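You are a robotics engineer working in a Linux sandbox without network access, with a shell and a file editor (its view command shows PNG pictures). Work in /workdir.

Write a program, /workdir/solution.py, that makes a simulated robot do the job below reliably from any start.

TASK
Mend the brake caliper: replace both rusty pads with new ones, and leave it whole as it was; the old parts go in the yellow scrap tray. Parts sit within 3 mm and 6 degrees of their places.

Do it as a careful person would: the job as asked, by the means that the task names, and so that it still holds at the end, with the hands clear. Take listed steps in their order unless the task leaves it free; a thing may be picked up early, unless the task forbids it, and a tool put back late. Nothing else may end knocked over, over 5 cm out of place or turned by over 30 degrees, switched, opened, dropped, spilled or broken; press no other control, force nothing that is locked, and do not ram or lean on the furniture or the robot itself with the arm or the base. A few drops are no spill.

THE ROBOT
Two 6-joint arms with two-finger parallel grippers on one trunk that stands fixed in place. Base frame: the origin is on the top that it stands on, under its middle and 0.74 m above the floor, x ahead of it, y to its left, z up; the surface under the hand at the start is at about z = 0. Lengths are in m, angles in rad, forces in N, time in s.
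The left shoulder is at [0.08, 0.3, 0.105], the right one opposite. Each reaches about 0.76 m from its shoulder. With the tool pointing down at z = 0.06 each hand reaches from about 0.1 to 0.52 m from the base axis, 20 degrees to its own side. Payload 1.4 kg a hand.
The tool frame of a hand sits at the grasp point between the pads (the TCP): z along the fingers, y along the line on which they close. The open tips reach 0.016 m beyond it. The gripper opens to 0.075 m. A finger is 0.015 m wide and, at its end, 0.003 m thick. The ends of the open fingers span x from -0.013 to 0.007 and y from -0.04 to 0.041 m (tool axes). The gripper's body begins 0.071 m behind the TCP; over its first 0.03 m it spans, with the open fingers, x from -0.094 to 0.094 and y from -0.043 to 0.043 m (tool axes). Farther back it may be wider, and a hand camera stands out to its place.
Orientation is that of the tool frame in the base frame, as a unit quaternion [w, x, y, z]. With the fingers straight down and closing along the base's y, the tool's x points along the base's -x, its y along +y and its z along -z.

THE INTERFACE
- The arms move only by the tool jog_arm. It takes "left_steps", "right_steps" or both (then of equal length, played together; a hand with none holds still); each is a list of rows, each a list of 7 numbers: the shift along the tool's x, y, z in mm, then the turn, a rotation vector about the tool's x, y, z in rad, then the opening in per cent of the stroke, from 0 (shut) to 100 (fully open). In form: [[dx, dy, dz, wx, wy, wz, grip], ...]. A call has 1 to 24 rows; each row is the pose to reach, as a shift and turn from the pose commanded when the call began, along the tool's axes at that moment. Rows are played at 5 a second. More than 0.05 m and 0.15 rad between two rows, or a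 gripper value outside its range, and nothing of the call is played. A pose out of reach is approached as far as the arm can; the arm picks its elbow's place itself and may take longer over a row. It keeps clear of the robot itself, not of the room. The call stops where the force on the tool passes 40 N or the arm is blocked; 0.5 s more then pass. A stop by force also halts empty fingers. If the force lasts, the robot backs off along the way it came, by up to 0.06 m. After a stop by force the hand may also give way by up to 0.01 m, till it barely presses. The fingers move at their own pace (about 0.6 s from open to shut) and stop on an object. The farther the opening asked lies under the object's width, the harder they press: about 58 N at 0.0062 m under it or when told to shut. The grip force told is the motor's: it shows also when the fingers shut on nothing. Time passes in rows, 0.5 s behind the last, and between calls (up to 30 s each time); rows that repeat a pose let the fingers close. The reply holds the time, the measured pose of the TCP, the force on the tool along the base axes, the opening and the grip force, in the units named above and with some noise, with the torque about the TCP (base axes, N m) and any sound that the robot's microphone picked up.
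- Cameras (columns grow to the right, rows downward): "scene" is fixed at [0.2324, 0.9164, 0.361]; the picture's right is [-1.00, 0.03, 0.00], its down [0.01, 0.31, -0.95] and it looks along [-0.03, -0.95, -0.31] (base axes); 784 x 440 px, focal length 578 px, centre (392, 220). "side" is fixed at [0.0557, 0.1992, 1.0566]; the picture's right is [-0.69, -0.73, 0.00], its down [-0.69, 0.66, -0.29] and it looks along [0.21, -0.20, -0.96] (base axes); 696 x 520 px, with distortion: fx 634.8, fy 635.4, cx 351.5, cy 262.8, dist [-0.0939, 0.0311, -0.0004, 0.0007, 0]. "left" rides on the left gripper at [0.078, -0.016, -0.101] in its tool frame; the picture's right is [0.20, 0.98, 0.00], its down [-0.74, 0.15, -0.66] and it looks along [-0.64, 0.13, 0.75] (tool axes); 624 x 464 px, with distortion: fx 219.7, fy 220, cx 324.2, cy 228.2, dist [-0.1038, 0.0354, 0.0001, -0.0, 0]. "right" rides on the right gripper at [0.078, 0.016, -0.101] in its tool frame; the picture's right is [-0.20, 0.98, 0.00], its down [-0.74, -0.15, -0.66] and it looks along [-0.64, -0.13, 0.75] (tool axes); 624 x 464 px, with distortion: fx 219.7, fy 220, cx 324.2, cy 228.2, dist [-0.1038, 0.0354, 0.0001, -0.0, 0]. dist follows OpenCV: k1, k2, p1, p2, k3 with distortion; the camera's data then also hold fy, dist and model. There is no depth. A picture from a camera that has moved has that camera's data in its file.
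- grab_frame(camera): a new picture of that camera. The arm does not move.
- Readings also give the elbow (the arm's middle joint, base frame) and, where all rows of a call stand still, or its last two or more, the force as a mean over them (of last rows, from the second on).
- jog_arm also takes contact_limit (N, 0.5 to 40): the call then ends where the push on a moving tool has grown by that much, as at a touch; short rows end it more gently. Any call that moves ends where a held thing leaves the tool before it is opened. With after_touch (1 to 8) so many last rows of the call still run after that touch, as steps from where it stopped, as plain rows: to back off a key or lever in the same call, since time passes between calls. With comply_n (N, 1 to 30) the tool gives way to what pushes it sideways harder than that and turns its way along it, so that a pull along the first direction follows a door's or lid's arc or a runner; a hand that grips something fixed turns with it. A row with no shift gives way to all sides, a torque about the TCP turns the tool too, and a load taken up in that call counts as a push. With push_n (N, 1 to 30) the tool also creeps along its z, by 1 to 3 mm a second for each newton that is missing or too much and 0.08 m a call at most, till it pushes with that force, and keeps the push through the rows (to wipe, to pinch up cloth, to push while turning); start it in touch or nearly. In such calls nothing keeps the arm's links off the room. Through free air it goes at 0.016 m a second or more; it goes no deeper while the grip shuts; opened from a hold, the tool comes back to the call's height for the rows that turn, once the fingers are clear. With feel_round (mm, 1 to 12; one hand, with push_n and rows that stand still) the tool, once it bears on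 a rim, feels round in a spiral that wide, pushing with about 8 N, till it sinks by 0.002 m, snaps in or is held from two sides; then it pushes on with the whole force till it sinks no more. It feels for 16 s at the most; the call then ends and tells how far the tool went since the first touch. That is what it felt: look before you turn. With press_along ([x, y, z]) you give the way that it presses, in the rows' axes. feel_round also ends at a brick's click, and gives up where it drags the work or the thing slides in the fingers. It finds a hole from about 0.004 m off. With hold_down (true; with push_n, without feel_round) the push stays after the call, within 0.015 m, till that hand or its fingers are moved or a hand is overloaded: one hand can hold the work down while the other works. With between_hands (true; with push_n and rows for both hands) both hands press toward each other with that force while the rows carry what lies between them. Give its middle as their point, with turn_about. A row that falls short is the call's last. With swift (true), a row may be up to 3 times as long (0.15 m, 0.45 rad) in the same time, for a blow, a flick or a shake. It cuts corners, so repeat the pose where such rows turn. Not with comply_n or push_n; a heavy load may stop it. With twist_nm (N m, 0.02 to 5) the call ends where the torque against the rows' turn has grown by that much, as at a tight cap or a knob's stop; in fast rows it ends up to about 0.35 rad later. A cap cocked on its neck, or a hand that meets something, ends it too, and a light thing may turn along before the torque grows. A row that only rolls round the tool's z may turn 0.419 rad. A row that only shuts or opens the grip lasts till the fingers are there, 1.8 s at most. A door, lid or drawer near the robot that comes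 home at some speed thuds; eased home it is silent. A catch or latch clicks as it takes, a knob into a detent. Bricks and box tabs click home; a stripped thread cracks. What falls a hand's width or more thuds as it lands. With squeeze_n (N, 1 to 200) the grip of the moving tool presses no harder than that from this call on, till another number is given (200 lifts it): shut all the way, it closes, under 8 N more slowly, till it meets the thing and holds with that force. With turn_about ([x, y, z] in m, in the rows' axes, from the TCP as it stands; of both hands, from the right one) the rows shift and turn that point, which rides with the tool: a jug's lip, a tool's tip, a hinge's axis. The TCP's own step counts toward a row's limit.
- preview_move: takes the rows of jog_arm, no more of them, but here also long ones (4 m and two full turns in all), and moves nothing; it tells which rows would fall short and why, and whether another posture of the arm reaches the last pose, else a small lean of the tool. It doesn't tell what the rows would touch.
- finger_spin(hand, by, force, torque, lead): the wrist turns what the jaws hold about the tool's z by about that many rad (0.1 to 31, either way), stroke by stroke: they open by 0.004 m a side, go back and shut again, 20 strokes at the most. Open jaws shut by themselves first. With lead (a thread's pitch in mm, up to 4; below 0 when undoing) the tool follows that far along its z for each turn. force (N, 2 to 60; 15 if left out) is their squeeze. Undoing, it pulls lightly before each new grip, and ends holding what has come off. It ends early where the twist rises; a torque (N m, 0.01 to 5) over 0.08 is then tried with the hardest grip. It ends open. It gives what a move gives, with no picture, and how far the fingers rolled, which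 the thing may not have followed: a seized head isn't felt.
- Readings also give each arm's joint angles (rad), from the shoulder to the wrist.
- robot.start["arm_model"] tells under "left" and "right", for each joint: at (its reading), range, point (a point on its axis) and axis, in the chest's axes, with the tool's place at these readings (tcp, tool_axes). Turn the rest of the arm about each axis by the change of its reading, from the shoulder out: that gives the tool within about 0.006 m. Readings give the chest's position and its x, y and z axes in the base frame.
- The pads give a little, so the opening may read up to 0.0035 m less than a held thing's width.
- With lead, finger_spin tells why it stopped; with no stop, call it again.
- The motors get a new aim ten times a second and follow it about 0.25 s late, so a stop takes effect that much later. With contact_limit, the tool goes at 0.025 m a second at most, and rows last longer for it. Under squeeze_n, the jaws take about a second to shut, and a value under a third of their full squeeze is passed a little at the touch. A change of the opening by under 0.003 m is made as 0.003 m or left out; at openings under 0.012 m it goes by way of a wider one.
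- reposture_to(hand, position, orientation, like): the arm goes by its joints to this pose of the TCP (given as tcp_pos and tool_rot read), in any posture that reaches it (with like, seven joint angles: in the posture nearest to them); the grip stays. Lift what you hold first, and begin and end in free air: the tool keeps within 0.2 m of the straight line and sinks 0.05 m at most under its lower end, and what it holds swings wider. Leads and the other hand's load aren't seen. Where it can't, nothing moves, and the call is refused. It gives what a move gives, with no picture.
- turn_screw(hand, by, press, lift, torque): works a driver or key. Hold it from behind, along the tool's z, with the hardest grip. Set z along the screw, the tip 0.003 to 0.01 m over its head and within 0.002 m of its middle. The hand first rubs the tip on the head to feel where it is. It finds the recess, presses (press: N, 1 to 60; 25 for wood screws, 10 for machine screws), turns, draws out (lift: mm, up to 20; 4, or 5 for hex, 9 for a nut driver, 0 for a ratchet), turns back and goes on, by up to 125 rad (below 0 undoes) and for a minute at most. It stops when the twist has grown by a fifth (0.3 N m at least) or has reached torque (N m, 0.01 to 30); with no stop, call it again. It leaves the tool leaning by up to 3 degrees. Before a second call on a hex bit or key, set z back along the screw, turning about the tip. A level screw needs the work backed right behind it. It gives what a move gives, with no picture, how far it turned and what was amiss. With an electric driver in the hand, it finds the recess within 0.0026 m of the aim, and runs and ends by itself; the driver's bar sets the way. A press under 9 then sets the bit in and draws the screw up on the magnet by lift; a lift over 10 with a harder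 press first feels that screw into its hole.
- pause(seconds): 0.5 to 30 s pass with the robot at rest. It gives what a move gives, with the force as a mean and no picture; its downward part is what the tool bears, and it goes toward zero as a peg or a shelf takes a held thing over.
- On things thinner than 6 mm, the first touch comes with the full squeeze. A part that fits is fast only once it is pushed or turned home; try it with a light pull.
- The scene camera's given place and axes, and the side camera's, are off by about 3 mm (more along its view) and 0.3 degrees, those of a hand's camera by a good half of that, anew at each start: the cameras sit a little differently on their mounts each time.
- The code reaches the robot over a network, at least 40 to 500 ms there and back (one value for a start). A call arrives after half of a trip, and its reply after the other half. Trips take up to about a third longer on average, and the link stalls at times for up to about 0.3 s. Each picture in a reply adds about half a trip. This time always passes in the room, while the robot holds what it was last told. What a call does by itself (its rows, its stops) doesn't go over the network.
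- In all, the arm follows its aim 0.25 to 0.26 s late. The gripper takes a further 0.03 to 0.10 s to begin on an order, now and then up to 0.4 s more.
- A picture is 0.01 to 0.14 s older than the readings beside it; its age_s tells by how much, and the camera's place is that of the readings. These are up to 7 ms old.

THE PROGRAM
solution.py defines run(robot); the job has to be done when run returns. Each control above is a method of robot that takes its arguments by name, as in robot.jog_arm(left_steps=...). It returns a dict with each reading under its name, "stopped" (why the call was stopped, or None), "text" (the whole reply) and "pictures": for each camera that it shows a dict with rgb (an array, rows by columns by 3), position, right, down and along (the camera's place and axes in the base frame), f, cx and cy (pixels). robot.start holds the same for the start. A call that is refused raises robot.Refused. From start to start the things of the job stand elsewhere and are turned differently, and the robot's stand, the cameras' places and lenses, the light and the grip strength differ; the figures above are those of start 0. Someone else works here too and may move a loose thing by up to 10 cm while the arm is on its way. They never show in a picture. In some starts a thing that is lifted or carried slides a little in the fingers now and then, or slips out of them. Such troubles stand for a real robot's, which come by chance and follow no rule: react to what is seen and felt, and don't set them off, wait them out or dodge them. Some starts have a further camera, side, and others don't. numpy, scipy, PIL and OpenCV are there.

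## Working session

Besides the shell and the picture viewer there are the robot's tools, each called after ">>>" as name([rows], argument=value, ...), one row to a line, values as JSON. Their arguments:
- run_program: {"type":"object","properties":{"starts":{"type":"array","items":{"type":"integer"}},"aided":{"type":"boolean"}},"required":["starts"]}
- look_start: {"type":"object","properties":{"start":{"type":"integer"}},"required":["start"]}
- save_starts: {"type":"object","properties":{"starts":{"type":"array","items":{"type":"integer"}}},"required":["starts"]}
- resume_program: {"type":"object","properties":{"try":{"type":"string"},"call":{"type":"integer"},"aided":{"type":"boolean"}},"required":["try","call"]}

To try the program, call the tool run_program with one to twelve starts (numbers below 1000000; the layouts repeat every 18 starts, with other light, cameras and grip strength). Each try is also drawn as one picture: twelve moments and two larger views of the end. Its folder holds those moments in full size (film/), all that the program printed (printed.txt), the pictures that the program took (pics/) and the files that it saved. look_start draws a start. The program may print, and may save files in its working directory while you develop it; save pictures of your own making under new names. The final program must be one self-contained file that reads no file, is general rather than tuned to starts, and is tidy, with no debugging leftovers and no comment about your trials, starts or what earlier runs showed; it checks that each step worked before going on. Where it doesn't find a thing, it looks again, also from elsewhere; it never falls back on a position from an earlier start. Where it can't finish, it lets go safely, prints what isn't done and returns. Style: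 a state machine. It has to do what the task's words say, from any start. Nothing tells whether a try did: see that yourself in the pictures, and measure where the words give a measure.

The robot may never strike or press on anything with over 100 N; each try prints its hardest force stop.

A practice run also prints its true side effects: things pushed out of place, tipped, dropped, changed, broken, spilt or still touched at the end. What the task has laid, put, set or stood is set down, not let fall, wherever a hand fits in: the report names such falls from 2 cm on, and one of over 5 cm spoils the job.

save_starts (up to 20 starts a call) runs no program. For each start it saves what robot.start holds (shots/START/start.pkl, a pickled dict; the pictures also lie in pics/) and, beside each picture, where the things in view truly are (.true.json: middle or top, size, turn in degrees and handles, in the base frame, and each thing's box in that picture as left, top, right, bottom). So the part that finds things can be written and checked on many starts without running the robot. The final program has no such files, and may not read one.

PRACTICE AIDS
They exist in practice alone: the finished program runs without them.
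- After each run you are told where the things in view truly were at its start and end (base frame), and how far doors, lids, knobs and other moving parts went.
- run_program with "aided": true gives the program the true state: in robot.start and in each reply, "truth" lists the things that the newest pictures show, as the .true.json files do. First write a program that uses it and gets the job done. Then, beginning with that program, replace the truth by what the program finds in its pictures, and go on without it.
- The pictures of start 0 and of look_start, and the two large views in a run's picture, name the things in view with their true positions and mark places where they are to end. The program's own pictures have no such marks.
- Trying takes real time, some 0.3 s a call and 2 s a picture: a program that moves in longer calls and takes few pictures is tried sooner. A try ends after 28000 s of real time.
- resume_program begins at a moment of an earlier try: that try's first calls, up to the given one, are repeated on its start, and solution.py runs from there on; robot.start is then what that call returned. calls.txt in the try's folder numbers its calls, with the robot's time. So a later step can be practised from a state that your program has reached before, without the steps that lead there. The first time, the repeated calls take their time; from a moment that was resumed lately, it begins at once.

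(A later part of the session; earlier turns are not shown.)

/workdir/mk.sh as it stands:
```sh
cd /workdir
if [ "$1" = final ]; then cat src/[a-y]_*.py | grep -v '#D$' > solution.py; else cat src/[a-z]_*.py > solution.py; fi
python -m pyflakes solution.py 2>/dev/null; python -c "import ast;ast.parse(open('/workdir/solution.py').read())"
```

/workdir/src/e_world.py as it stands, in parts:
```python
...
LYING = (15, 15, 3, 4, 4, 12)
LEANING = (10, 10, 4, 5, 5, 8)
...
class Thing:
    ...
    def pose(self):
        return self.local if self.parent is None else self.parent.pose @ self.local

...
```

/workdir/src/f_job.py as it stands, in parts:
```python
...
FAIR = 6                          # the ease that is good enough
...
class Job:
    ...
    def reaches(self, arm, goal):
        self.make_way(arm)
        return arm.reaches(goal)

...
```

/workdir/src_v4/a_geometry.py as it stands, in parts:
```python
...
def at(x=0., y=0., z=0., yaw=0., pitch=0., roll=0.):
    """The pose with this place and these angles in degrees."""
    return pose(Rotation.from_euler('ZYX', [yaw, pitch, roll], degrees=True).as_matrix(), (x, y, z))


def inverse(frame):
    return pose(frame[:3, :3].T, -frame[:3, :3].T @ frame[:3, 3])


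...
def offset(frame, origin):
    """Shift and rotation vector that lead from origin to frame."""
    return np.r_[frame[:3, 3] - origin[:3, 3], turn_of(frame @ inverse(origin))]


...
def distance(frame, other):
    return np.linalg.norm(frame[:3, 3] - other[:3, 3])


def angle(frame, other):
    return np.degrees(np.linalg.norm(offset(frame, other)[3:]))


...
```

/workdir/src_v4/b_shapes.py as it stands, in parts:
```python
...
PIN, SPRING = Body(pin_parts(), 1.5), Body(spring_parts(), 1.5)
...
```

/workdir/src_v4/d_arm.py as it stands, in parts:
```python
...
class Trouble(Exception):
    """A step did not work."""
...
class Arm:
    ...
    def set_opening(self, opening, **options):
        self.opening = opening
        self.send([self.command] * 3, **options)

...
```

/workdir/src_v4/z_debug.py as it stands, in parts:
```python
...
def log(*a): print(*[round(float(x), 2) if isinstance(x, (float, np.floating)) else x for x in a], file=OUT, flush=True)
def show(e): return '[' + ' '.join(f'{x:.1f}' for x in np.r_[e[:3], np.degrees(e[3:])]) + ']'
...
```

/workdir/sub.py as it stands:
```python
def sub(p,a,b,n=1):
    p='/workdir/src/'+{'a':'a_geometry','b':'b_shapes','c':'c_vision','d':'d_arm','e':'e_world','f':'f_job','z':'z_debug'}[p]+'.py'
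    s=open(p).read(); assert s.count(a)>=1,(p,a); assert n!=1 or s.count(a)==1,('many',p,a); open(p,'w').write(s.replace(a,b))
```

```bash
cd /workdir && for s in 0 5; do echo "=== $s"; grep -E "^==|#####|found|TROUBLE|stopover|grasp|^spot|bare|TEXT|in hand" runs/023_start$s/out.txt | grep -v "== regroup" | awk '!/no room/ || c++<2' | uniq | cut -c1-150 | head -150; done
```

```text
=== 0
== survey None None 0.0
== take new pad 1 35.6
stopover right 24.56 18.24 0 15.75 20.26
grasp new pad 4.9 [-0.2 0.2 -0.3 -0.1 0.1 0.1]
    in hand [-0.2 0.1 -0.1 -0.1 0.5 0.0] 4.9
== set_down new pad 1 50.3
spot [ 305. -125.] -120.0 1.0
bare 0.84 0.99
== take new pad 1 68.5
grasp new pad 4.9 [0.7 0.7 0.4 -0.4 -0.1 -0.0]
    in hand [0.4 0.0 0.1 0.2 0.2 0.3] 4.9
== seat_pad new pad 1 91.2
##### RECOVERED 0 patience 30
##### DROP at [214.  -4.  65.]
== look_for new pad -1 98.4
found new pad table [187.2 4.7 3.1 114.6 0.5 133.3] [([-160, -107, 43], -126.0, 0), ([-91, -47, 14], 87.0, 78)]
== take new pad -1 110.0
stopover right 4.75 9.92 1 9.92 52.2
grasp new pad 61.6 [0.5 -0.3 -0.4 -0.1 0.2 -0.2]
    in hand [-0.4 0.2 -0.3 -0.3 0.0 0.3] 61.6
== set_down new pad -1 141.5
spot [140.  70.] -45.0 0.0
bare 0.44 1.0
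== take new pad -1 160.8
stopover left 16.18 16.56 0 16.56 23.25
grasp new pad 67.2 [-0.2 -0.7 -0.0 0.4 0.2 0.1]
    in hand [0.3 -0.2 -0.2 0.1 -0.8 0.1] 67.2
== set_down new pad -1 183.9
spot [110.  70.] 60.0 1.0
bare 0.42 0.93
== take new pad -1 205.4
grasp new pad 4.9 [0.2 -0.0 -0.6 0.2 0.0 -0.0]
    in hand [0.1 0.1 -0.2 -0.1 -0.2 -0.0] 4.9
== seat_pad new pad -1 220.6
##### RECOVERED 1 patience 29
##### DROP at [ 378. -109.   62.]
== look_for new pad 1 229.3
found new pad table [334.8 -114.5 15.7 11.4 91.2 -9.8] [([-160, -107, 43], -126.0, 0), ([56, -173, 8], -105.0, 90)]
== take new pad 1 240.0
stopover right 22.66 7.92 1 7.92 131.83
grasp new pad 67.5 [0.6 0.1 -0.3 0.1 0.1 0.2]
    in hand [0.2 0.1 0.0 -0.2 -1.1 0.3] 67.5
== set_down new pad 1 261.1
spot [ 290. -230.] 90.0 0.0
bare 0.42 0.98
== take new pad 1 281.3
stopover left 7.71 18.29 0 18.29 23.25
grasp new pad 67.8 [0.1 0.3 -0.6 -0.0 0.1 0.1]
    in hand [-0.1 -0.0 -1.2 -0.1 0.1 -0.0] 67.8
== set_down new pad 1 306.9
spot [110.  70.] -120.0 1.0
bare 0.54 0.95
== take new pad 1 326.7
grasp new pad 4.9 [-0.8 -0.0 -0.2 0.0 0.2 -0.0]
    in hand [0.2 -0.0 -0.5 0.1 -0.5 0.1] 4.9
== seat_pad new pad 1 343.1
##### RECOVERED 2 patience 29
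##### DROP at [204. 128.  88.]
== look_for new pad -1 348.9
found new pad table [154.8 150.5 0.0 -119.6 -17.8 -117.9] [([-160, -107, 43], -126.0, 0), ([-121, 110, 8], 106.0, 90)]
== take new pad -1 351.6
stopover left 8.63 9.92 1 9.92 52.2
grasp new pad 42.4 [-0.0 -0.4 -0.3 0.0 -0.0 -0.0]
    in hand [0.5 0.1 -0.4 -0.2 -0.0 -0.0] 42.4
== set_down new pad -1 371.7
spot [140.  70.] -45.0 0.0
bare 0.31 0.93
== take new pad -1 393.4
stopover left 9.18 16.56 0 16.56 23.25
grasp new pad 67.2 [0.1 0.2 -0.5 0.3 0.2 -0.1]
    in hand [-0.5 -0.1 -0.7 0.1 -0.4 -0.1] 67.2
== set_down new pad -1 407.8
spot [110.  70.] 60.0 1.0
bare 0.42 0.93
== take new pad -1 430.7
grasp new pad 4.9 [0.5 -0.1 -0.6 -0.0 0.0 -0.2]
    in hand [0.1 -0.0 -0.6 0.2 0.1 -0.1] 4.9
== seat_pad new pad -1 446.5
##### RECOVERED 3 patience 29
##### DROP at [ 246. -176.   97.]
== look_for new pad 1 456.4
found new pad table [279.5 -136.4 15.4 65.3 71.6 -64.4] [([-160, -107, 43], -126.0, 0), ([-26, -219, 8], -174.0, 90)]
== take new pad 1 472.8
stopover right 8.01 17.5 1 17.5 51.2
grasp new pad 67.5 [0.0 0.3 -0.2 0.4 -0.1 0.1]
    in hand [-0.2 0.0 -0.5 0.2 -0.0 0.2] 67.5
== set_down new pad 1 495.9
spot [ 320. -140.] 90.0 1.0
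bare 0.58 0.79
== take new pad 1 518.8
stopover right 25.0 25.0 0 13.36 13.87
grasp new pad 4.9 [0.1 0.3 -0.3 -0.0 -0.1 0.1]
    in hand [-0.2 0.0 -0.6 0.1 -0.5 0.2] 4.9
== set_down new pad 1 533.8
spot [ 275. -155.] -165.0 1.0
bare 0.79 0.85
== take new pad 1 554.2
grasp new pad 4.9 [0.9 0.1 -0.3 0.3 0.3 0.4]
    in hand [0.4 0.1 -0.1 0.2 -0.6 0.3] 4.9
== seat_pad new pad 1 576.9
##### RECOVERED 4 patience 29
##### DROP at [207. 144.  86.]
== look_for new pad -1 583.4
found new pad table [169.7 71.9 16.4 119.4 16.0 -118.7] [([-160, -107, 43], -126.0, 0), ([-170, 13, 8], 105.0, 90)]
== take new pad -1 586.6
stopover left 21.52 7.92 1 7.92 52.2
grasp new pad 61.8 [0.5 -0.7 1.3 -0.1 -0.2 -0.0]
    in hand [0.0 -0.1 1.9 -0.2 -0.4 0.5] 61.8
== set_down new pad -1 609.4
spot [140.  70.] 165.0 0.0
bare 0.34 0.93
== take new pad -1 625.1
stopover left 9.22 24.59 0 24.59 53.42
grasp new pad 67.8 [0.1 0.3 -0.4 -0.1 -0.1 0.0]
    in hand [0.1 -0.0 -0.8 0.1 -0.1 0.1] 67.8
== set_down new pad -1 640.9
spot [140. 100.] -15.0 1.0
spot [110. 100.] -30.0 1.0
spot [140. 100.] -30.0 1.0
spot [140. 130.] -15.0 1.0
spot [170. 100.] -15.0 1.0
spot [170. 130.] 0.0 1.0
spot [170. 130.] -15.0 1.0
TROUBLE there is no room for the new pad [([-160, -107, 43], -126.0, 0), ([-169, 23, 33], 74.0, 89)]
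== set_down new pad -1 640.9
TROUBLE there is no room for the new pad [([-160, -107, 43], -126.0, 0), ([-169, 23, 33], 74.0, 89)]
== unload new pad -1 640.9
stopover left 25 24.97 0 24.97 53.4
== set_down new pad -1 640.9
spot [140. 100.] -15.0 1.0
spot [110. 100.] -30.0 1.0
spot [140. 130.] -15.0 1.0
spot [140. 100.] -30.0 1.0
spot [170. 100.] -15.0 1.0
spot [170. 130.] 0.0 1.0
spot [170. 130.] -15.0 1.0
== unload new pad -1 640.9
stopover left 25 24.97 0 24.97 53.4
== set_down new pad -1 640.9
spot [140. 100.] -15.0 1.0
spot [110. 100.] -30.0 1.0
spot [140. 130.] -15.0 1.0
spot [140. 100.] -30.0 1.0
spot [170. 100.] -15.0 1.0
spot [170. 130.] 0.0 1.0
spot [170. 130.] -15.0 1.0
== unload new pad -1 640.9
stopover left 25 24.97 0 24.97 53.4
== set_down new pad -1 640.9
spot [140. 100.] -15.0 1.0
=== 5
== survey None None 0.0
== take new pad 1 40.1
stopover right 25.0 22.32 0 18.96 34.84
grasp new pad 4.9 [-0.7 0.0 -0.5 -0.0 -0.0 0.2]
    in hand [-0.4 0.0 -0.6 -0.2 -1.0 -0.2] 4.9
== set_down new pad 1 57.1
spot [230. -20.] -90.0 1.0
bare 0.89 0.97
== take new pad 1 77.1
TROUBLE the new pad is not where it was [([-67, -236, 43], -93.0, 0), ([-124, -123, 33], -180.0, 0)]
== look_for new pad 1 95.5
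found new pad table [248.8 -16.0 0.0 0.1 0.1 -89.3] [([-67, -236, 43], -93.0, 0), ([-124, -123, 33], -180.0, 0)]
== take new pad 1 99.5
grasp new pad 4.9 [0.3 -0.5 0.3 -0.2 0.1 -0.1]
    in hand [0.3 0.0 -0.6 0.1 0.9 0.3] 4.9
== seat_pad new pad 1 121.2
##### RECOVERED 0 patience 29
##### DROP at [271.  43.  88.]
== look_for new pad -1 128.1
found new pad table [234.1 123.9 0.1 -121.9 -12.6 -124.9] [([-67, -236, 43], -93.0, 0), ([-108, 29, 13], 101.0, 80)]
== take new pad -1 130.7
stopover left 1.06 9.92 1 9.92 57.42
TROUBLE the new pad is not where it was [([-67, -236, 43], -93.0, 0), ([-108, 29, 13], 101.0, 80)]
== look_for new pad -1 144.5
found new pad table [234.9 124.3 0.5 -124.4 -7.2 -125.7] [([-67, -236, 43], -93.0, 0), ([-108, 29, 13], 101.0, 80)]
== take new pad -1 147.7
stopover left 0.42 9.92 1 9.92 57.24
TROUBLE the new pad is not where it was [([-67, -236, 43], -93.0, 0), ([-108, 29, 13], 101.0, 80)]
== look_for new pad -1 161.3
found new pad table [232.9 124.5 1.1 -125.0 -7.5 -124.7] [([-67, -236, 43], -93.0, 0), ([-108, 29, 13], 101.0, 80)]
== take new pad -1 164.3
stopover left 1.61 9.92 1 9.92 57.19
TROUBLE the new pad is not where it was [([-67, -236, 43], -93.0, 0), ([-108, 29, 13], 101.0, 80)]
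== look_for new pad -1 179.9
found new pad table [233.1 124.1 1.1 -124.3 -7.9 -124.6] [([-67, -236, 43], -93.0, 0), ([-108, 29, 13], 101.0, 80)]
== take new pad -1 183.0
stopover left 0.94 9.92 1 9.92 57.02
grasp new pad 61.6 [0.4 -1.5 0.4 -0.2 -0.0 -0.7]
    in hand [-0.4 -0.3 2.5 0.0 -7.3 -0.1] 61.6
== set_down new pad -1 208.5
spot [200. 100.] 45.0 0.0
bare 0.32 0.89
== take new pad -1 229.5
stopover right 13.35 23.25 0 15.92 80.0
grasp new pad 67.2 [0.5 -0.0 -0.0 0.0 -0.0 0.0]
    in hand [-0.9 0.0 0.0 0.2 6.7 0.3] 67.2
== set_down new pad -1 260.5
spot [170.  40.] -30.0 1.0
bare 0.53 0.81
== take new pad -1 280.6
grasp new pad 4.9 [-0.1 0.2 -0.7 -0.3 0.2 -0.2]
    in hand [0.2 0.1 -0.6 -0.0 0.9 0.2] 4.9
== seat_pad new pad -1 307.4
##### RECOVERED 1 patience 26
##### DROP at [247.  14.  86.]
== look_for new pad 1 312.4
found new pad table [253.0 23.1 15.1 3.5 67.2 4.5] [([-67, -236, 43], -93.0, 0), ([-83, -77, 16], -91.0, 75)]
== take new pad 1 315.2
stopover left 17.94 7.92 1 7.92 56.08
TROUBLE the new pad is not where it was [([-67, -236, 43], -93.0, 0), ([-83, -77, 16], -91.0, 75)]
== look_for new pad 1 334.5
found new pad table [253.7 22.9 14.1 -0.9 74.8 -3.0] [([-67, -236, 43], -93.0, 0), ([-83, -77, 16], -91.0, 75)]
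== take new pad 1 338.3
stopover left 10.87 7.92 1 7.92 56.21
grasp new pad 65.6 [0.9 -0.5 -0.5 -0.3 -0.0 0.1]
    in hand [-0.1 -0.0 0.7 0.0 -1.5 0.3] 65.6
== set_down new pad 1 362.2
spot [200.  40.] 135.0 0.0
bare 0.36 0.9
== take new pad 1 384.6
stopover left 11.0 24.15 0 15.83 80.0
grasp new pad 67.5 [-0.7 0.2 0.4 -0.1 0.0 0.1]
    in hand [-0.2 0.1 0.8 0.0 0.1 0.0] 67.5
== set_down new pad 1 400.5
spot [170.  10.] -120.0 1.0
bare 0.54 0.98
== take new pad 1 422.9
grasp new pad 4.9 [0.2 -0.2 0.2 -0.3 0.1 0.0]
    in hand [0.5 0.1 0.3 0.2 0.4 0.5] 4.9
== seat_pad new pad 1 440.8
##### RECOVERED 2 patience 28
##### DROP at [249.  32.  66.]
== look_for new pad -1 447.2
found new pad table [183.9 -41.2 15.9 -63.8 73.5 62.6] [([-67, -236, 43], -93.0, 0), ([-182, -107, 8], 172.0, 90)]
== take new pad -1 449.6
stopover left 6.35 22.88 0 18.97 29.85
grasp new pad 67.5 [-0.4 -1.2 -0.3 -0.1 -0.1 -0.2]
    in hand [0.1 0.0 0.1 0.3 -0.0 0.0] 67.5
== set_down new pad -1 470.7
spot [ 200. -110.] 0.0 1.0
bare 0.49 0.86
TROUBLE the new pad is not where it was [([-66, -236, 43], -94.0, 0), ([-134, -201, 8], 82.0, 90)]
== look_for new pad -1 492.6
found new pad table [262.1 -108.0 16.1 -122.9 9.0 121.2] [([-66, -236, 43], -94.0, 0), ([-134, -201, 8], 82.0, 90)]
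== take new pad -1 510.9
stopover right 6.76 23.41 0 18.94 67.38
grasp new pad 67.8 [-0.9 -0.1 -0.6 -0.0 -0.1 0.1]
    in hand [0.0 0.0 -0.7 0.0 -0.1 0.1] 67.8
== set_down new pad -1 532.5
spot [ 170. -110.] 15.0 1.0
spot [ 170. -140.] 0.0 1.0
spot [ 140. -110.] 15.0 1.0
spot [ 200. -110.] 0.0 1.0
spot [140. -80.] 30.0 1.0
spot [ 200. -140.] 0.0 1.0
spot [ 110. -110.] 15.0 1.0
spot [ 170. -140.] 15.0 1.0
spot [ 200. -170.] -15.0 1.0
spot [ 170. -110.] 0.0 1.0
spot [ 200. -170.] 0.0 1.0
spot [ 140. -140.] 15.0 1.0
spot [200. 130.] 0.0 1.0
spot [ 170. -170.] 0.0 1.0
spot [ 200. -110.] 15.0 1.0
TEXT : [0.0691, -0.398, 0.341] | right joints allow a turn about the tool's z of: [4.014, -0.349] | chest position: [0.0001, 0.0, 0.1049] | chest axes
TROUBLE something slipped out of the right hand [([-66, -236, 43], -94.0, 0), ([-206, -84, 32], -146.0, 83)]
== look_for new pad -1 545.7
found new pad table [119.1 12.6 15.7 32.8 85.9 -31.1] [([-66, -236, 43], -94.0, 0), ([-220, -110, 8], -130.0, 90)]
== take new pad -1 554.4
stopover left 23.21 7.92 1 7.92 50.0
grasp new pad 67.5 [-0.7 -0.5 -0.3 0.0 0.1 -0.1]
    in hand [-0.3 -0.1 -0.3 0.2 0.1 0.0] 67.5
== set_down new pad -1 586.7
spot [140. -20.] -60.0 0.0
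bare 0.38 0.99
== take new pad -1 603.1
stopover right 8.35 23.4 0 14.64 54.87
TROUBLE the new pad is not where it was [([-66, -236, 43], -94.0, 0), ([-175, -119, 8], -147.0, 90)]
== look_for new pad -1 625.2
found new pad table [173.5 10.3 16.0 45.0 81.0 -45.8] [([-66, -236, 43], -94.0, 0), ([-175, -119, 8], -147.0, 90)]
== take new pad -1 642.4
stopover left 25.0 7.92 1 7.92 80.0
grasp new pad 67.5 [0.4 0.2 0.1 0.3 0.2 -0.3]
    in hand [-0.5 -0.1 0.2 -0.1 -0.3 -0.1] 67.5
== set_down new pad -1 665.2
spot [170. -20.] -90.0 0.0
bare 0.36 0.99
== take new pad -1 681.8
stopover right 10.27 23.36 0 19.22 55.78
grasp new pad 67.5 [-1.1 0.1 -0.3 -0.6 0.0 0.1]
    in hand [0.2 -0.0 0.2 -0.0 -0.4 0.0] 67.5
== set_down new pad -1 702.3
spot [200. 130.] 0.0 1.0
spot [140. -80.] 30.0 1.0
spot [ 170. -110.] 15.0 1.0
spot [ 140. -110.] 15.0 1.0
spot [ 110. -110.] 15.0 1.0
spot [170. 130.] 0.0 1.0
spot [ 170. -140.] 0.0 1.0
spot [230. 130.] 0.0 1.0
```

```bash
cd /workdir && grep -h "^preview" runs/023_start*/out.txt | cut -c1-210 | awk '!s[$2 $3 $4 $5]++' | head -30; grep -A22 "== take new pad 1 77.1" runs/023_start5/out.txt | cut -c1-150; grep -A32 "== look_for new pad -1 128.1" runs/023_start5/out.txt | cut -c1-150
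```

```text
preview left [131. 102.  40.] 15 left hand would fall short: row 8, 9, 10, 11, 12, 13, 14, 15 (row 8: the arm would meet the robot's body; short by 0.001 m and 0.157 rad; another post
preview left [102. 105.  40.] 16 left hand would fall short: row 7, 8, 9, 10, 11, 12, 13, 14, 15, 16 (row 7: the arm would meet the robot's body; short by 0.002 m and 0.192 rad; no cl
preview left [132. 105.  40.] 17 left hand would fall short: row 8, 9, 10, 11, 12, 13, 14, 15, 16, 17 (row 8: the arm would meet the robot's body; short by 0.0 m and 0.052 rad; no cle
preview left [131. 132.  40.] 15 left hand would fall short: row 8, 9, 10, 11, 12, 13, 14, 15 (row 8: the arm would meet the robot's body; short by 0.004 m and 0.244 rad; no clear pos
preview left [161. 102.  40.] 16 left hand would fall short: row 11, 12, 13, 14, 15, 16 (row 11: the arm would meet the robot's body; short by 0.003 m and 0.262 rad; another posture o
preview left [161. 130.  40.] 14 left hand would fall short: row 10, 11, 12, 13, 14 (row 10: the arm would meet the robot's body; short by 0.005 m and 0.244 rad; no clear posture reac
preview left [161. 132.  40.] 16 left hand would fall short: row 16 (row 16: the arm would meet the robot's body; short by 0.047 m and 0.0 rad; no clear posture reaches the last pose 
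preview right [ 161. -112.   40.] 16 right hand would fall short: row 16 (row 16: the arm would meet the robot's body; short by 0.05 m and 0.07 rad; no clear posture reaches the last pose
preview right [ 161. -140.   40.] 15 right hand would fall short: row 15 (row 15: the arm would meet the robot's body; short by 0.046 m and 0.0 rad; no clear posture reaches the last pose
preview right [ 131. -112.   40.] 15 right hand would fall short: row 11, 12, 13, 14, 15 (row 11: the arm would meet the robot's body; short by 0.004 m and 0.175 rad; no clear posture rea
preview right [ 191. -110.   40.] 16 right hand would fall short: row 16 (row 16: the arm would meet the robot's body; short by 0.006 m and 0.0 rad; no clear posture reaches the last pose
preview right [132. -85.  40.] 18 right hand would fall short: row 18 (row 18: the arm would meet the robot's body; short by 0.041 m and 0.0 rad; no clear posture reaches the last pose
preview right [ 191. -140.   40.] 16 right hand would fall short: row 16 (row 16: the arm would meet the robot's body; short by 0.046 m and 0.0 rad; no clear posture reaches the last pose
preview right [ 101. -112.   40.] 14 right hand would fall short: row 9, 10, 11, 12, 13, 14 (row 9: the arm would meet the robot's body; short by 0.004 m and 0.122 rad; no clear posture r
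preview right [ 161. -142.   40.] 16 right hand would fall short: row 16 (row 16: the arm would meet the robot's body; short by 0.048 m and 0.0 rad; no clear posture reaches the last pose
preview right [ 191. -168.   40.] 14 right hand would fall short: row 14 (row 14: the arm would meet the robot's body; short by 0.05 m and 0.07 rad; no clear posture reaches the last pose
preview right [ 161. -110.   40.] 15 right hand would fall short: row 13, 14, 15 (row 13: the arm would meet the robot's body; short by 0.005 m and 0.244 rad; no clear posture reaches the
preview right [ 191. -170.   40.] 16 right hand would fall short: row 16 (row 16: the arm would meet the robot's body; short by 0.048 m and 0.0 rad; no clear posture reaches the last pose
preview right [ 131. -142.   40.] 15 right hand would fall short: row 15 (row 15: the arm would meet the robot's body; short by 0.046 m and 0.0 rad; no clear posture reaches the last pose
preview right [191. 130.  40.] 16 right hand would fall short: row 16 (row 16: the arm would meet the robot's body; short by 0.036 m and 0.052 rad; another posture of the arm reaches t
preview right [ 161. -170.   40.] 14 right hand would fall short: row 14 (row 14: the arm would meet the robot's body; short by 0.05 m and 0.07 rad; no clear posture reaches the last pose
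preview right [190. 130.  40.] 14 right hand would fall short: row 14 (row 14: the arm would meet the robot's body; short by 0.043 m and 0.0 rad; no clear posture reaches the last pose
preview right [131. -85.  40.] 16 right hand would fall short: row 16 (row 16: the arm would meet the robot's body; short by 0.045 m and 0.0 rad; no clear posture reaches the last pose
preview right [ 160. -113.   40.] 14 right hand would fall short: row 14 (row 14: the arm would meet the robot's body; short by 0.05 m and 0.0 rad; no clear posture reaches the last pose 
preview right [ 130. -113.   40.] 14 right hand would fall short: row 14 (row 14: the arm would meet the robot's body; short by 0.048 m and 0.0 rad; no clear posture reaches the last pose
preview right [ 100. -113.   40.] 14 right hand would fall short: row 10, 11, 12, 13, 14 (row 10: the arm would meet the robot's body; short by 0.003 m and 0.07 rad; another posture of th
preview right [160. 130.  40.] 14 right hand would fall short: row 14 (row 14: the arm would meet the robot's body; short by 0.043 m and 0.0 rad; no clear posture reaches the last pose
preview right [ 160. -140.   40.] 13 right hand would fall short: row 13 (row 13: the arm would meet the robot's body; short by 0.046 m and 0.0 rad; no clear posture reaches the last pose
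== take new pad 1 77.1
  #14 n20 new pad q0.54 n123 l0.57 [0.7 -4.7 0.1 -0.2 -0.0 2.8] 
  #15 n21 new pad q0.45 n95 l0.54 [1.6 -3.4 0.5 -0.5 -0.1 -1.1] BAD
  #15 n22 new pad q0.32 n84 l0.57 [1.6 -2.6 0.5 -0.4 -0.1 0.0] BAD
TROUBLE the new pad is not where it was [([-67, -236, 43], -93.0, 0), ([-124, -123, 33], -180.0, 0)]
== regroup new pad 1 93.6
== look_for new pad 1 95.5
  #16 n23 caliper q0.73 n716 l0.87 [2.4 -1.5 3.0 -0.0 -0.5 0.1] BAD
  #16 n24 caliper q0.72 n712 l0.87 [2.4 -1.6 2.8 -0.1 -0.4 0.1] 
  #16 n25 holder q0.86 n291 l0.69 [21.0 2.1 -1.2 0.1 0.1 0.5] 
discover new pad [(0.88, array([247., -15.,  -0.]), -90), (0.8, array([248., -16.,  -0.]), -90), (0.79, array([250., -17.,  -0.]), -90)]
   guess holder False q0.00 n1 l0.11 [ 377. -141.   43.] [0. 0. 1.]
   guess table False q0.80 n223 l0.83 [250. -23.  33.] [-0. -0.  1.]
   guess table False q0.79 n222 l0.84 [250. -23.  33.] [-0. -0.  1.]
   guess table False q0.80 n224 l0.83 [250. -23.  33.] [-0. -0.  1.]
   guess table False q0.80 n225 l0.83 [250. -24.  33.] [-0. -0.  1.]
   guess table False q0.81 n226 l0.83 [250. -23.  33.] [-0. -0.  1.]
   guess table True q0.80 n223 l0.83 [249. -23.  34.] [-0. -0.  1.]
   guess table True q0.40 n97 l0.75 [254. -23.  23.] [-0.85 -0.49  0.17]
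   guess table True q0.42 n90 l0.68 [250. -21.  31.] [-0.79  0.23  0.57]
   guess table True q0.34 n72 l0.72 [257. -25.  23.] [-0.78 -0.14 -0.61]
   guess table True q0.28 n56 l0.59 [255. -25.  16.] [-0.97  0.18  0.14]
   guess table True q0.81 n225 l0.81 [249. -23.  34.] [-0.   -0.01  1.  ]
== look_for new pad -1 128.1
  #21 n31 caliper q0.77 n721 l0.88 [-0.2 1.0 0.1 0.1 0.0 0.1] 
  #21 n32 holder q0.78 n337 l0.65 [0.3 1.4 -0.5 0.1 0.0 0.2] 
discover new pad [(0.81, array([233., 121.,  -0.]), -165), (0.79, array([232., 133.,  -0.]), -180), (0.78, array([233., 122.,  -0.]), -165)]
   guess holder False q0.00 n1 l0.09 [ 376. -140.   43.] [-0.  0.  1.]
   guess table False q0.66 n253 l0.81 [267. 130.   8.] [1.   0.04 0.02]
   guess table False q0.68 n253 l0.81 [267. 130.   8.] [1.   0.04 0.02]
   guess table False q0.67 n253 l0.81 [267. 130.   8.] [1.   0.04 0.01]
   guess table False q0.68 n253 l0.81 [267. 130.   8.] [1.   0.04 0.02]
   guess table False q0.22 n80 l0.80 [262. 132.  33.] [0.01 0.   1.  ]
   guess table True q0.33 n80 l0.82 [258. 132.  26.] [0.9  0.33 0.27]
   guess table True q0.69 n243 l0.88 [263. 130.  16.] [ 0.98 -0.04  0.17]
   guess table True q0.50 n104 l0.68 [247. 140.  41.] [0.39 0.36 0.85]
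   guess table True q0.62 n122 l0.82 [255. 129.  31.] [ 0.59 -0.02  0.8 ]
   guess table True q0.47 n66 l0.77 [250. 138.  38.] [0.65 0.67 0.36]
   guess table True q0.12 n43 l0.35 [393. 184. 107.] [ 0.82 -0.28  0.5 ]
   guess table True q0.16 n52 l0.32 [420. 128. 124.] [ 0.54  0.07 -0.84]
   guess table True q0.30 n74 l0.41 [417. 181.  92.] [0.96 0.   0.26]
   guess table True q0.25 n62 l0.36 [437. 124. 132.] [ 0.53 -0.36 -0.77]
   guess table True q0.14 n32 l0.34 [419. 110. 123.] [0.07 0.1  0.99]
  #21 n33 new pad q0.69 n255 l0.81 [2.4 -2.3 0.2 -2.3 -1.4 9.5] 
found new pad table [234.1 123.9 0.1 -121.9 -12.6 -124.9] [([-67, -236, 43], -93.0, 0), ([-108, 29, 13], 101.0, 80)]
== take new pad -1 130.7
stopover left 1.06 9.92 1 9.92 57.42
  #22 n34 new pad q0.49 n147 l0.76 [-0.7 -1.4 4.2 0.9 -0.0 0.2] BAD
  #22 n35 new pad q0.39 n141 l0.77 [1.7 -1.6 0.6 0.8 -0.4 0.3] BAD
TROUBLE the new pad is not where it was [([-67, -236, 43], -93.0, 0), ([-108, 29, 13], 101.0, 80)]
== regroup new pad -1 142.4
== look_for new pad -1 144.5
  #23 n36 caliper q0.76 n751 l0.85 [-0.1 -0.8 0.1 -0.0 -0.0 -0.2] 
  #23 n37 tray q0.62 n139 l0.98 [0.5 2.4 -1.0 0.1 0.2 0.9] 
discover new pad [(0.81, array([232., 122.,  -0.]), -165), (0.78, array([236., 119.,  -0.]), -165), (0.78, array([231., 126.,  -0.]), -180)]
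   guess holder False q0.01 n4 l0.09 [ 375. -141.   43.] [0. 0. 1.]
```

```bash
cd /workdir && grep -E "^==|#####|found|TROUBLE|stopover|grasp|bare|TEXT|in hand" runs/023_start5/out.txt | grep -v "== regroup" | cut -c1-150 | awk '/702.3/{f=1} f' | head -60
```

```text
== set_down new pad -1 702.3
bare 0.54 0.88
== take new pad -1 726.0
grasp new pad 4.9 [0.5 0.3 -0.5 0.3 0.2 0.0]
    in hand [-0.2 -0.1 -0.6 0.2 0.1 0.0] 4.9
== seat_pad new pad -1 758.7
##### RECOVERED 3 patience 23
##### DROP at [370. -63.  73.]
== look_for new pad 1 769.0
found new pad table [384.9 -45.4 14.3 -63.8 51.4 80.4] [([-66, -236, 43], -94.0, 0), ([13, -107, 16], 9.0, 76)]
== take new pad 1 778.8
stopover right 23.05 7.92 1 7.92 53.33
grasp new pad 67.5 [-0.8 0.1 0.1 -0.0 -0.1 0.1]
    in hand [0.3 0.0 -0.0 -0.0 -0.5 0.2] 67.5
== set_down new pad 1 804.6
bare 0.46 0.97
== take new pad 1 821.2
stopover left 9.67 23.01 0 15.68 80.0
grasp new pad 67.8 [0.5 -0.6 -0.6 0.2 -0.1 0.1]
    in hand [0.1 0.0 -0.6 0.0 -0.1 -0.1] 67.8
== set_down new pad 1 850.4
bare 0.52 0.96
== take new pad 1 873.6
grasp new pad 4.9 [-0.7 -0.4 0.0 -0.0 -0.1 -0.1]
    in hand [0.5 0.1 -0.6 0.3 -0.2 0.4] 4.9
== seat_pad new pad 1 892.5
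##### RECOVERED 4 patience 29
##### DROP at [246.  33.  67.]
== look_for new pad -1 899.9
found new pad table [235.4 57.8 0.6 -58.3 -75.9 -58.6] [([-66, -236, 43], -94.0, 0), ([-142, -8, 8], -164.0, 90)]
== take new pad -1 903.8
stopover left 10.26 22.23 0 14.57 54.98
grasp new pad 67.2 [-0.6 -0.3 -0.1 0.1 -0.1 -0.0]
    in hand [-0.5 -0.1 -0.4 -0.0 -0.4 0.1] 67.2
== set_down new pad -1 924.8
bare 0.42 0.97
== take new pad -1 948.2
grasp new pad 4.9 [-0.8 0.0 -1.0 0.3 0.0 -0.2]
    in hand [0.1 0.0 -1.0 0.2 0.7 0.1] 4.9
== seat_pad new pad -1 966.4
##### RECOVERED 5 patience 30
TEXT : [0.0249, -0.2549, 0.3579] | left joints allow a turn about the tool's z of: [2.793, -1.571] | chest position: [0.0001, 0.0, 0.1049] | chest axe
TROUBLE something slipped out of the left hand [([-66, -236, 43], -94.0, 0), ([-265, 52, 33], -37.0, 1)]
== look_for new pad 1 968.9
found new pad table [102.9 127.1 11.3 -27.8 8.6 52.4] [([-66, -236, 43], -94.0, 0), ([-269, 55, 33], -34.0, 0)]
== take new pad 1 971.8
TROUBLE there is no way to take the new pad [([-66, -236, 43], -94.0, 0), ([-269, 55, 33], -34.0, 0)]
== look_for new pad 1 971.8
found new pad table [97.7 147.8 0.0 -0.1 0.1 54.8] [([-66, -236, 43], -94.0, 0), ([-269, 55, 33], -34.0, 0)]
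== take new pad 1 980.4
stopover right 23.34 22.16 0 14.9 69.56
grasp new pad 4.9 [-0.1 -0.2 -2.1 -0.1 0.1 0.1]
    in hand [-0.0 -0.1 -0.7 0.4 -0.1 -0.2] 4.9
== set_down new pad 1 1015.9
bare 0.87 1.0
== take new pad 1 1038.7
grasp new pad 4.9 [0.4 0.0 0.2 0.3 0.1 0.3]
    in hand [0.7 0.0 -0.0 0.2 -0.2 0.3] 4.9
== seat_pad new pad 1 1060.5
##### RECOVERED 6 patience 28
```

```bash
cd /workdir && cat > /tmp/p8.py <<'E'
import sys; sys.path.insert(0,'/workdir')
from sub import sub
sub('e','''        """Take up the guess whose edges and colours fit the view best, if they fit well."""
''','''        """Take up the guess whose edges and colours fit the view best, if they fit well; a firm rest counts for more."""
''')
sub('e','''(.9 if guess[1] is LEANING else 1))''','''(.9 if guess[1] in (LYING, LEANING) else 1))''')
sub('f','''        return grip, [spots[k] for k in np.argsort(-score) if best[k] > best.max() / 2 > 0]
''','''        return grip, [spots[k] for k in np.argsort(-score) if best[k] > max(min(best.max(), FAIR) / 2, 0)]
''')
sub('f','''            if not self.reaches(arm, spot @ inverse(part.local)):
                continue
''','''            if not self.reaches(arm, spot @ inverse(part.local)):
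                self.spots = [other for other in self.spots if distance(spot, other) + 2 * angle(spot, other) > 50]
                continue
''')
E
python /tmp/p8.py && cat > src/y_test.py <<'E'


class DropJob(Job):
    """practice harness: open the fingers now and then"""
    drops = 0
    def see_held(self, target=None):
        if not hasattr(self, 'rng'):
            self.rng = np.random.default_rng(int(abs(self.holder.pose[0, 3] * 1000)))
        part, arm = self.part, self.grip.arm
        over = distance(part.pose, self.caliper.pose @ at(z=90)) < 45
        if part.body is not PIN and self.drops < 5 and (over or part.pose[2, 3] < 110) and self.rng.random() < (.25 if over else .12):
            self.drops += 1
            log('##### DROP', part.name, show(offset(inverse(self.caliper.pose) @ part.pose, np.eye(4))))
            opening, arm.load = arm.load + 14, None
            arm.set_opening(opening)
            self.patience += 2
            raise Trouble('dropped')
        return Job0.see_held(self, target)
Job0, Job = Job, DropJob
E
cat > s.sh <<'E'
for d in /workdir/runs/$1*; do echo "=== $d"; grep -E "$2^#####|^found|TROUBLE|TEXT|CAUGHT|RESYNC|^cpu|^fitted|^spring" $d/out.txt | uniq | cut -c1-170 | head -${3:-40}; done
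E
sh mk.sh
```

```text
(no output)
```

>>> run_program(starts=[9,14,17,3], aided=true)

```text
start 9: the program ran to its end; ended at 1156 s after 863 calls; force stops 0; side effects: none; picture: runs/024_start9/film.png
truly, at the start (base frame, m): new blue pad middle [0.316, -0.225, 0.043], turned -60.0 degrees; new blue pad middle [0.377, -0.191, 0.043], turned -60.0 degrees; pad spring middle [0.26, 0.05, 0.087], turned -90.0 degrees; pad pin middle [0.252, 0.074, 0.087], turned -90.0 degrees; pad pin middle [0.252, 0.026, 0.087], turned -90.0 degrees; rusty pad middle [0.246, 0.05, 0.063], turned -90.0 degrees; rusty pad middle [0.274, 0.05, 0.063], turned 90.0 degrees; scrap top [0.22, 0.305, 0.004], turned -90.0 degrees; pad holder middle [0.346, -0.208, 0.013], turned -60.0 degrees; leaflet middle [0.484, 0.13, 0.133], turned -95.0 degrees; brake fluid bottle middle [0.58, -0.37, 0.088], turned -90.0 degrees; yellow scrap tray middle [0.22, 0.305, 0.014], turned -90.0 degrees; copper grease can middle [0.57, -0.47, 0.108], turned -105.0 degrees; brake pad box middle [0.57, 0.54, 0.038], turned -86.0 degrees; engine oil bottle middle [0.57, -0.7, 0.112], turned -82.0 degrees
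truly, at the end (base frame, m): new blue pad middle [0.246, 0.049, 0.063], turned -90.0 degrees; new blue pad middle [0.274, 0.049, 0.063], turned 90.0 degrees; pad spring middle [0.261, 0.05, 0.087], turned -90.0 degrees; pad pin middle [0.183, 0.074, 0.084], turned -90.0 degrees; pad pin middle [0.18, 0.026, 0.083], turned -92.0 degrees; rusty pad middle [0.233, 0.254, 0.012], turned -28.0 degrees; rusty pad middle [0.232, 0.345, 0.012], turned -154.0 degrees; scrap top [0.22, 0.305, 0.004], turned -90.0 degrees; yellow scrap tray middle [0.22, 0.305, 0.014], turned -90.0 degrees; pad holder middle [0.346, -0.208, 0.013], turned -61.0 degrees; copper grease can middle [0.57, -0.47, 0.108], turned -105.0 degrees; brake pad box middle [0.57, 0.54, 0.038], turned -86.0 degrees; brake fluid bottle middle [0.58, -0.37, 0.088], turned -90.0 degrees; engine oil bottle middle [0.57, -0.7, 0.112], turned -82.0 degrees; leaflet middle [0.484, 0.13, 0.133], turned -95.0 degrees
Trouble: dropped.
Trouble: dropped.
Trouble: the spring is not where it was.
Trouble: dropped.
Trouble: dropped.
Trouble: dropped.
Trouble: the fingers missed the pin.
Trouble: the fingers missed the pin.
Trouble: the fingers missed the pin.
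Trouble: the fingers missed the pin.
Trouble: the fingers missed the pin.
Trouble: the fingers missed the pin.
Trouble: the fingers missed the pin.
Trouble: the fingers missed the pin.
Trouble: the fingers missed the pin.
Trouble: the fingers missed the pin.
Trouble: the fingers missed the pin.
Trouble: the fingers missed the pin.
Trouble: the fingers missed the pin.
Trouble: the fingers missed the pin.
Trouble: the fingers missed the pin.
Trouble: the fingers missed the pin.
Trouble: the fingers missed the pin.
Trouble: the fingers missed the pin.
Not done, as these are not in their places: pin, pin.

start 14: the program ran to its end; ended at 554 s after 388 calls; force stops 22, the hardest at 49 N; side effects: none; picture: runs/024_start14/film.png
truly, at the start (base frame, m): new blue pad middle [0.313, -0.182, 0.043], turned -80.0 degrees; new blue pad middle [0.382, -0.169, 0.043], turned -80.0 degrees; pad spring middle [0.36, 0.05, 0.087], turned -90.0 degrees; pad pin middle [0.352, 0.074, 0.087], turned -90.0 degrees; pad pin middle [0.352, 0.026, 0.087], turned -90.0 degrees; rusty pad middle [0.346, 0.05, 0.063], turned -90.0 degrees; rusty pad middle [0.374, 0.05, 0.063], turned 90.0 degrees; scrap top [0.32, 0.305, 0.004], turned -90.0 degrees; yellow scrap tray middle [0.32, 0.305, 0.014], turned -90.0 degrees; pad holder middle [0.348, -0.175, 0.013], turned -80.0 degrees; leaflet middle [0.579, 0.148, 0.133], turned -89.0 degrees; brake fluid bottle middle [0.68, -0.37, 0.088], turned -90.0 degrees; copper grease can middle [0.67, -0.47, 0.108], turned -105.0 degrees; brake pad box middle [0.67, 0.54, 0.038], turned -86.0 degrees
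truly, at the end (base frame, m): new blue pad middle [0.313, -0.182, 0.043], turned -80.0 degrees; new blue pad middle [0.382, -0.169, 0.043], turned -80.0 degrees; pad spring middle [0.356, 0.048, 0.092], turned -90.0 degrees; pad pin middle [0.282, 0.074, 0.084], turned -91.0 degrees; pad pin middle [0.281, 0.027, 0.084], turned -91.0 degrees; rusty pad middle [0.346, 0.049, 0.063], turned -90.0 degrees; rusty pad middle [0.374, 0.049, 0.063], turned 90.0 degrees; scrap top [0.32, 0.305, 0.004], turned -90.0 degrees; yellow scrap tray middle [0.32, 0.305, 0.014], turned -90.0 degrees; pad holder middle [0.348, -0.175, 0.013], turned -80.0 degrees
 1 (left hand): the force on the tool passed its limit at 45 N (the readings are from after the stop); the commanded pose is now the measured one.
Trouble: the left hand was stopped: stopped in row 1 (left hand): the force on the tool passed its limit at 48 N (the readings are from after the stop); the commanded pose is now the measured one.
Trouble: the left hand was stopped: stopped in row 1 (left hand): the force on the tool passed its limit at 45 N (the readings are from after the stop); the commanded pose is now the measured one.
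Trouble: the left hand was stopped: stopped in row 1 (left hand): the force on the tool passed its limit at 46 N (the readings are from after the stop); the commanded pose is now the measured one.
Trouble: the left hand was stopped: stopped in row 1 (left hand): the force on the tool passed its limit at 47 N (the readings are from after the stop); the commanded pose is now the measured one.
Trouble: the left hand was stopped: stopped in row 1 (left hand): the force on the tool passed its limit at 49 N (the readings are from after the stop); the commanded pose is now the measured one.
Trouble: the left hand was stopped: stopped in row 1 (left hand): the force on the tool passed its limit at 46 N (the readings are from after the stop); the commanded pose is now the measured one.
Trouble: the left hand was stopped: stopped in row 2 (left hand): the force on the tool passed its limit at 49 N (the readings are from after the stop); the commanded pose is now the measured one.
Trouble: the left hand was stopped: stopped in row 1 (left hand): the force on the tool passed its limit at 46 N (the readings are from after the stop); the commanded pose is now the measured one.
Trouble: the old pad is not where it was.
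Trouble: there is no way to take the old pad.
Trouble: the left hand was stopped: stopped in row 1 (left hand): the force on the tool passed its limit at 41 N (the readings are from after the stop); the commanded pose is now the measured one.
Trouble: the left hand was stopped: stopped in row 2 (left hand): the force on the tool passed its limit at 47 N (the readings are from after the stop); the commanded pose is now the measured one.
Trouble: the left hand was stopped: stopped in row 1 (left hand): the force on the tool passed its limit at 46 N (the readings are from after the stop); the commanded pose is now the measured one.
Not done, as these are not in their places: old pad, old pad, new pad, new pad, spring, pin, pin.

start 17: the program crashed; ended at 276 s after 196 calls; force stops 0; side effects: none; picture: runs/024_start17/film.png
truly, at the start (base frame, m): new blue pad middle [0.268, -0.216, 0.043], turned -64.0 degrees; new blue pad middle [0.332, -0.186, 0.043], turned -64.0 degrees; pad spring middle [0.31, 0.0, 0.087], turned -90.0 degrees; pad pin middle [0.302, 0.024, 0.087], turned -90.0 degrees; pad pin middle [0.302, -0.024, 0.087], turned -90.0 degrees; rusty pad middle [0.296, 0.0, 0.063], turned -90.0 degrees; rusty pad middle [0.324, 0.0, 0.063], turned 90.0 degrees; scrap top [0.27, 0.255, 0.004], turned -90.0 degrees; yellow scrap tray middle [0.27, 0.255, 0.014], turned -90.0 degrees; pad holder middle [0.3, -0.201, 0.013], turned -64.0 degrees; brake fluid bottle middle [0.63, -0.42, 0.088], turned -90.0 degrees; brake pad box middle [0.62, 0.49, 0.038], turned -86.0 degrees; copper grease can middle [0.62, -0.52, 0.108], turned -105.0 degrees; leaflet middle [0.549, 0.014, 0.133], turned -100.0 degrees
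truly, at the end (base frame, m): new blue pad middle [0.268, -0.216, 0.043], turned -64.0 degrees; new blue pad middle [0.332, -0.186, 0.043], turned -64.0 degrees; pad spring middle [0.145, 0.073, 0.006], turned -45.0 degrees; pad pin middle [0.232, 0.025, 0.084], turned -91.0 degrees; pad pin middle [0.234, -0.023, 0.084], turned -90.0 degrees; rusty pad middle [0.29, 0.207, 0.012], turned -12.0 degrees; rusty pad middle [0.275, 0.281, 0.012], turned -175.0 degrees; scrap top [0.27, 0.255, 0.004], turned -90.0 degrees; yellow scrap tray middle [0.27, 0.255, 0.014], turned -90.0 degrees; pad holder middle [0.3, -0.201, 0.013], turned -64.0 degrees; leaflet middle [0.549, 0.014, 0.133], turned -100.0 degrees; copper grease can middle [0.62, -0.52, 0.108], turned -105.0 degrees; brake pad box middle [0.62, 0.49, 0.038], turned -86.0 degrees; brake fluid bottle middle [0.63, -0.42, 0.088], turned -90.0 degrees
Trouble: the pin is not where it was.
Trouble: dropped.
Traceback (most recent call last):
  File "solution.py", line 1595, in run
    state = state()
  File "solution.py", line 1395, in look_for
    self.find(thing, thing.pose[:2, 3])
    ~~~~~~~~~^^^^^^^^^^^^^^^^^^^^^^^^^^
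  File "solution.py", line 1179, in find
    if np.hypot(*(likely - place)) < 20:
                  ~~~~~~~^~~~~~~
TypeError: unsupported operand type(s) for -: 'tuple' and 'tuple'

start 3: the program ran to its end; ended at 2898 s after 928 calls; force stops 0; side effects: none; picture: runs/024_start3/film.png
truly, at the start (base frame, m): new blue pad middle [0.33, -0.314, 0.043], turned -79.0 degrees; new blue pad middle [0.399, -0.3, 0.043], turned -79.0 degrees; pad spring middle [0.31, -0.05, 0.087], turned -90.0 degrees; pad pin middle [0.302, -0.026, 0.087], turned -90.0 degrees; pad pin middle [0.302, -0.074, 0.087], turned -90.0 degrees; rusty pad middle [0.296, -0.05, 0.063], turned -90.0 degrees; rusty pad middle [0.324, -0.05, 0.063], turned 90.0 degrees; scrap top [0.27, 0.205, 0.004], turned -90.0 degrees; pad holder middle [0.365, -0.307, 0.013], turned -79.0 degrees; yellow scrap tray middle [0.27, 0.205, 0.014], turned -90.0 degrees; brake pad box middle [0.62, 0.44, 0.038], turned -86.0 degrees; brake fluid bottle middle [0.63, -0.47, 0.088], turned -90.0 degrees; leaflet middle [0.528, 0.017, 0.133], turned -96.0 degrees; copper grease can middle [0.62, -0.57, 0.108], turned -105.0 degrees
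truly, at the end (base frame, m): new blue pad middle [0.33, -0.314, 0.043], turned -79.0 degrees; new blue pad middle [0.399, -0.3, 0.043], turned -79.0 degrees; pad spring middle [0.155, 0.028, 0.006], turned -45.0 degrees; pad pin middle [0.23, -0.025, 0.083], turned -90.0 degrees; pad pin middle [0.23, -0.074, 0.084], turned -90.0 degrees; rusty pad middle [0.285, 0.161, 0.012], turned -9.0 degrees; rusty pad middle [0.324, -0.05, 0.091], turned 91.0 degrees; scrap top [0.27, 0.205, 0.004], turned -90.0 degrees; pad holder middle [0.365, -0.307, 0.013], turned -79.0 degrees; yellow scrap tray middle [0.27, 0.205, 0.014], turned -90.0 degrees; brake pad box middle [0.62, 0.44, 0.038], turned -86.0 degrees; copper grease can middle [0.62, -0.57, 0.108], turned -105.0 degrees; brake fluid bottle middle [0.63, -0.47, 0.088], turned -90.0 degrees
Trouble: dropped.
Trouble: the old pad is not where it was.
Trouble: the old pad is not where it was.
Trouble: the old pad is not where it was.
Trouble: the old pad is not where it was.
Trouble: there is no way to take the old pad.
Trouble: the old pad is not where it was.
Trouble: the old pad is not where it was.
Trouble: the old pad is not where it was.
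Trouble: dropped.
Trouble: the old pad is not where it was.
Trouble: the old pad is not where it was.
Trouble: the old pad is not where it was.
Trouble: the old pad is not where it was.
Trouble: the old pad is not where it was.
Trouble: the old pad is not where it was.
Trouble: the old pad is not where it was.
Trouble: the old pad is not where it was.
Trouble: the old pad is not where it was.
Trouble: the old pad is not where it was.
Trouble: the old pad is not where it was.
Trouble: there is no way to take the old pad.
Trouble: the old pad is not where it was.
Trouble: the old pad is not where it was.
Trouble: the old pad is not where it was.
Trouble: the old pad is not where it was.
Trouble: the old pad is not where it was.
Trouble: the old pad is not where it was.
Trouble: the old pad is not where it was.
Trouble: the old pad is not where it was.
Not done, as these are not in their places: old pad, new pad, new pad, spring, pin, pin.
```

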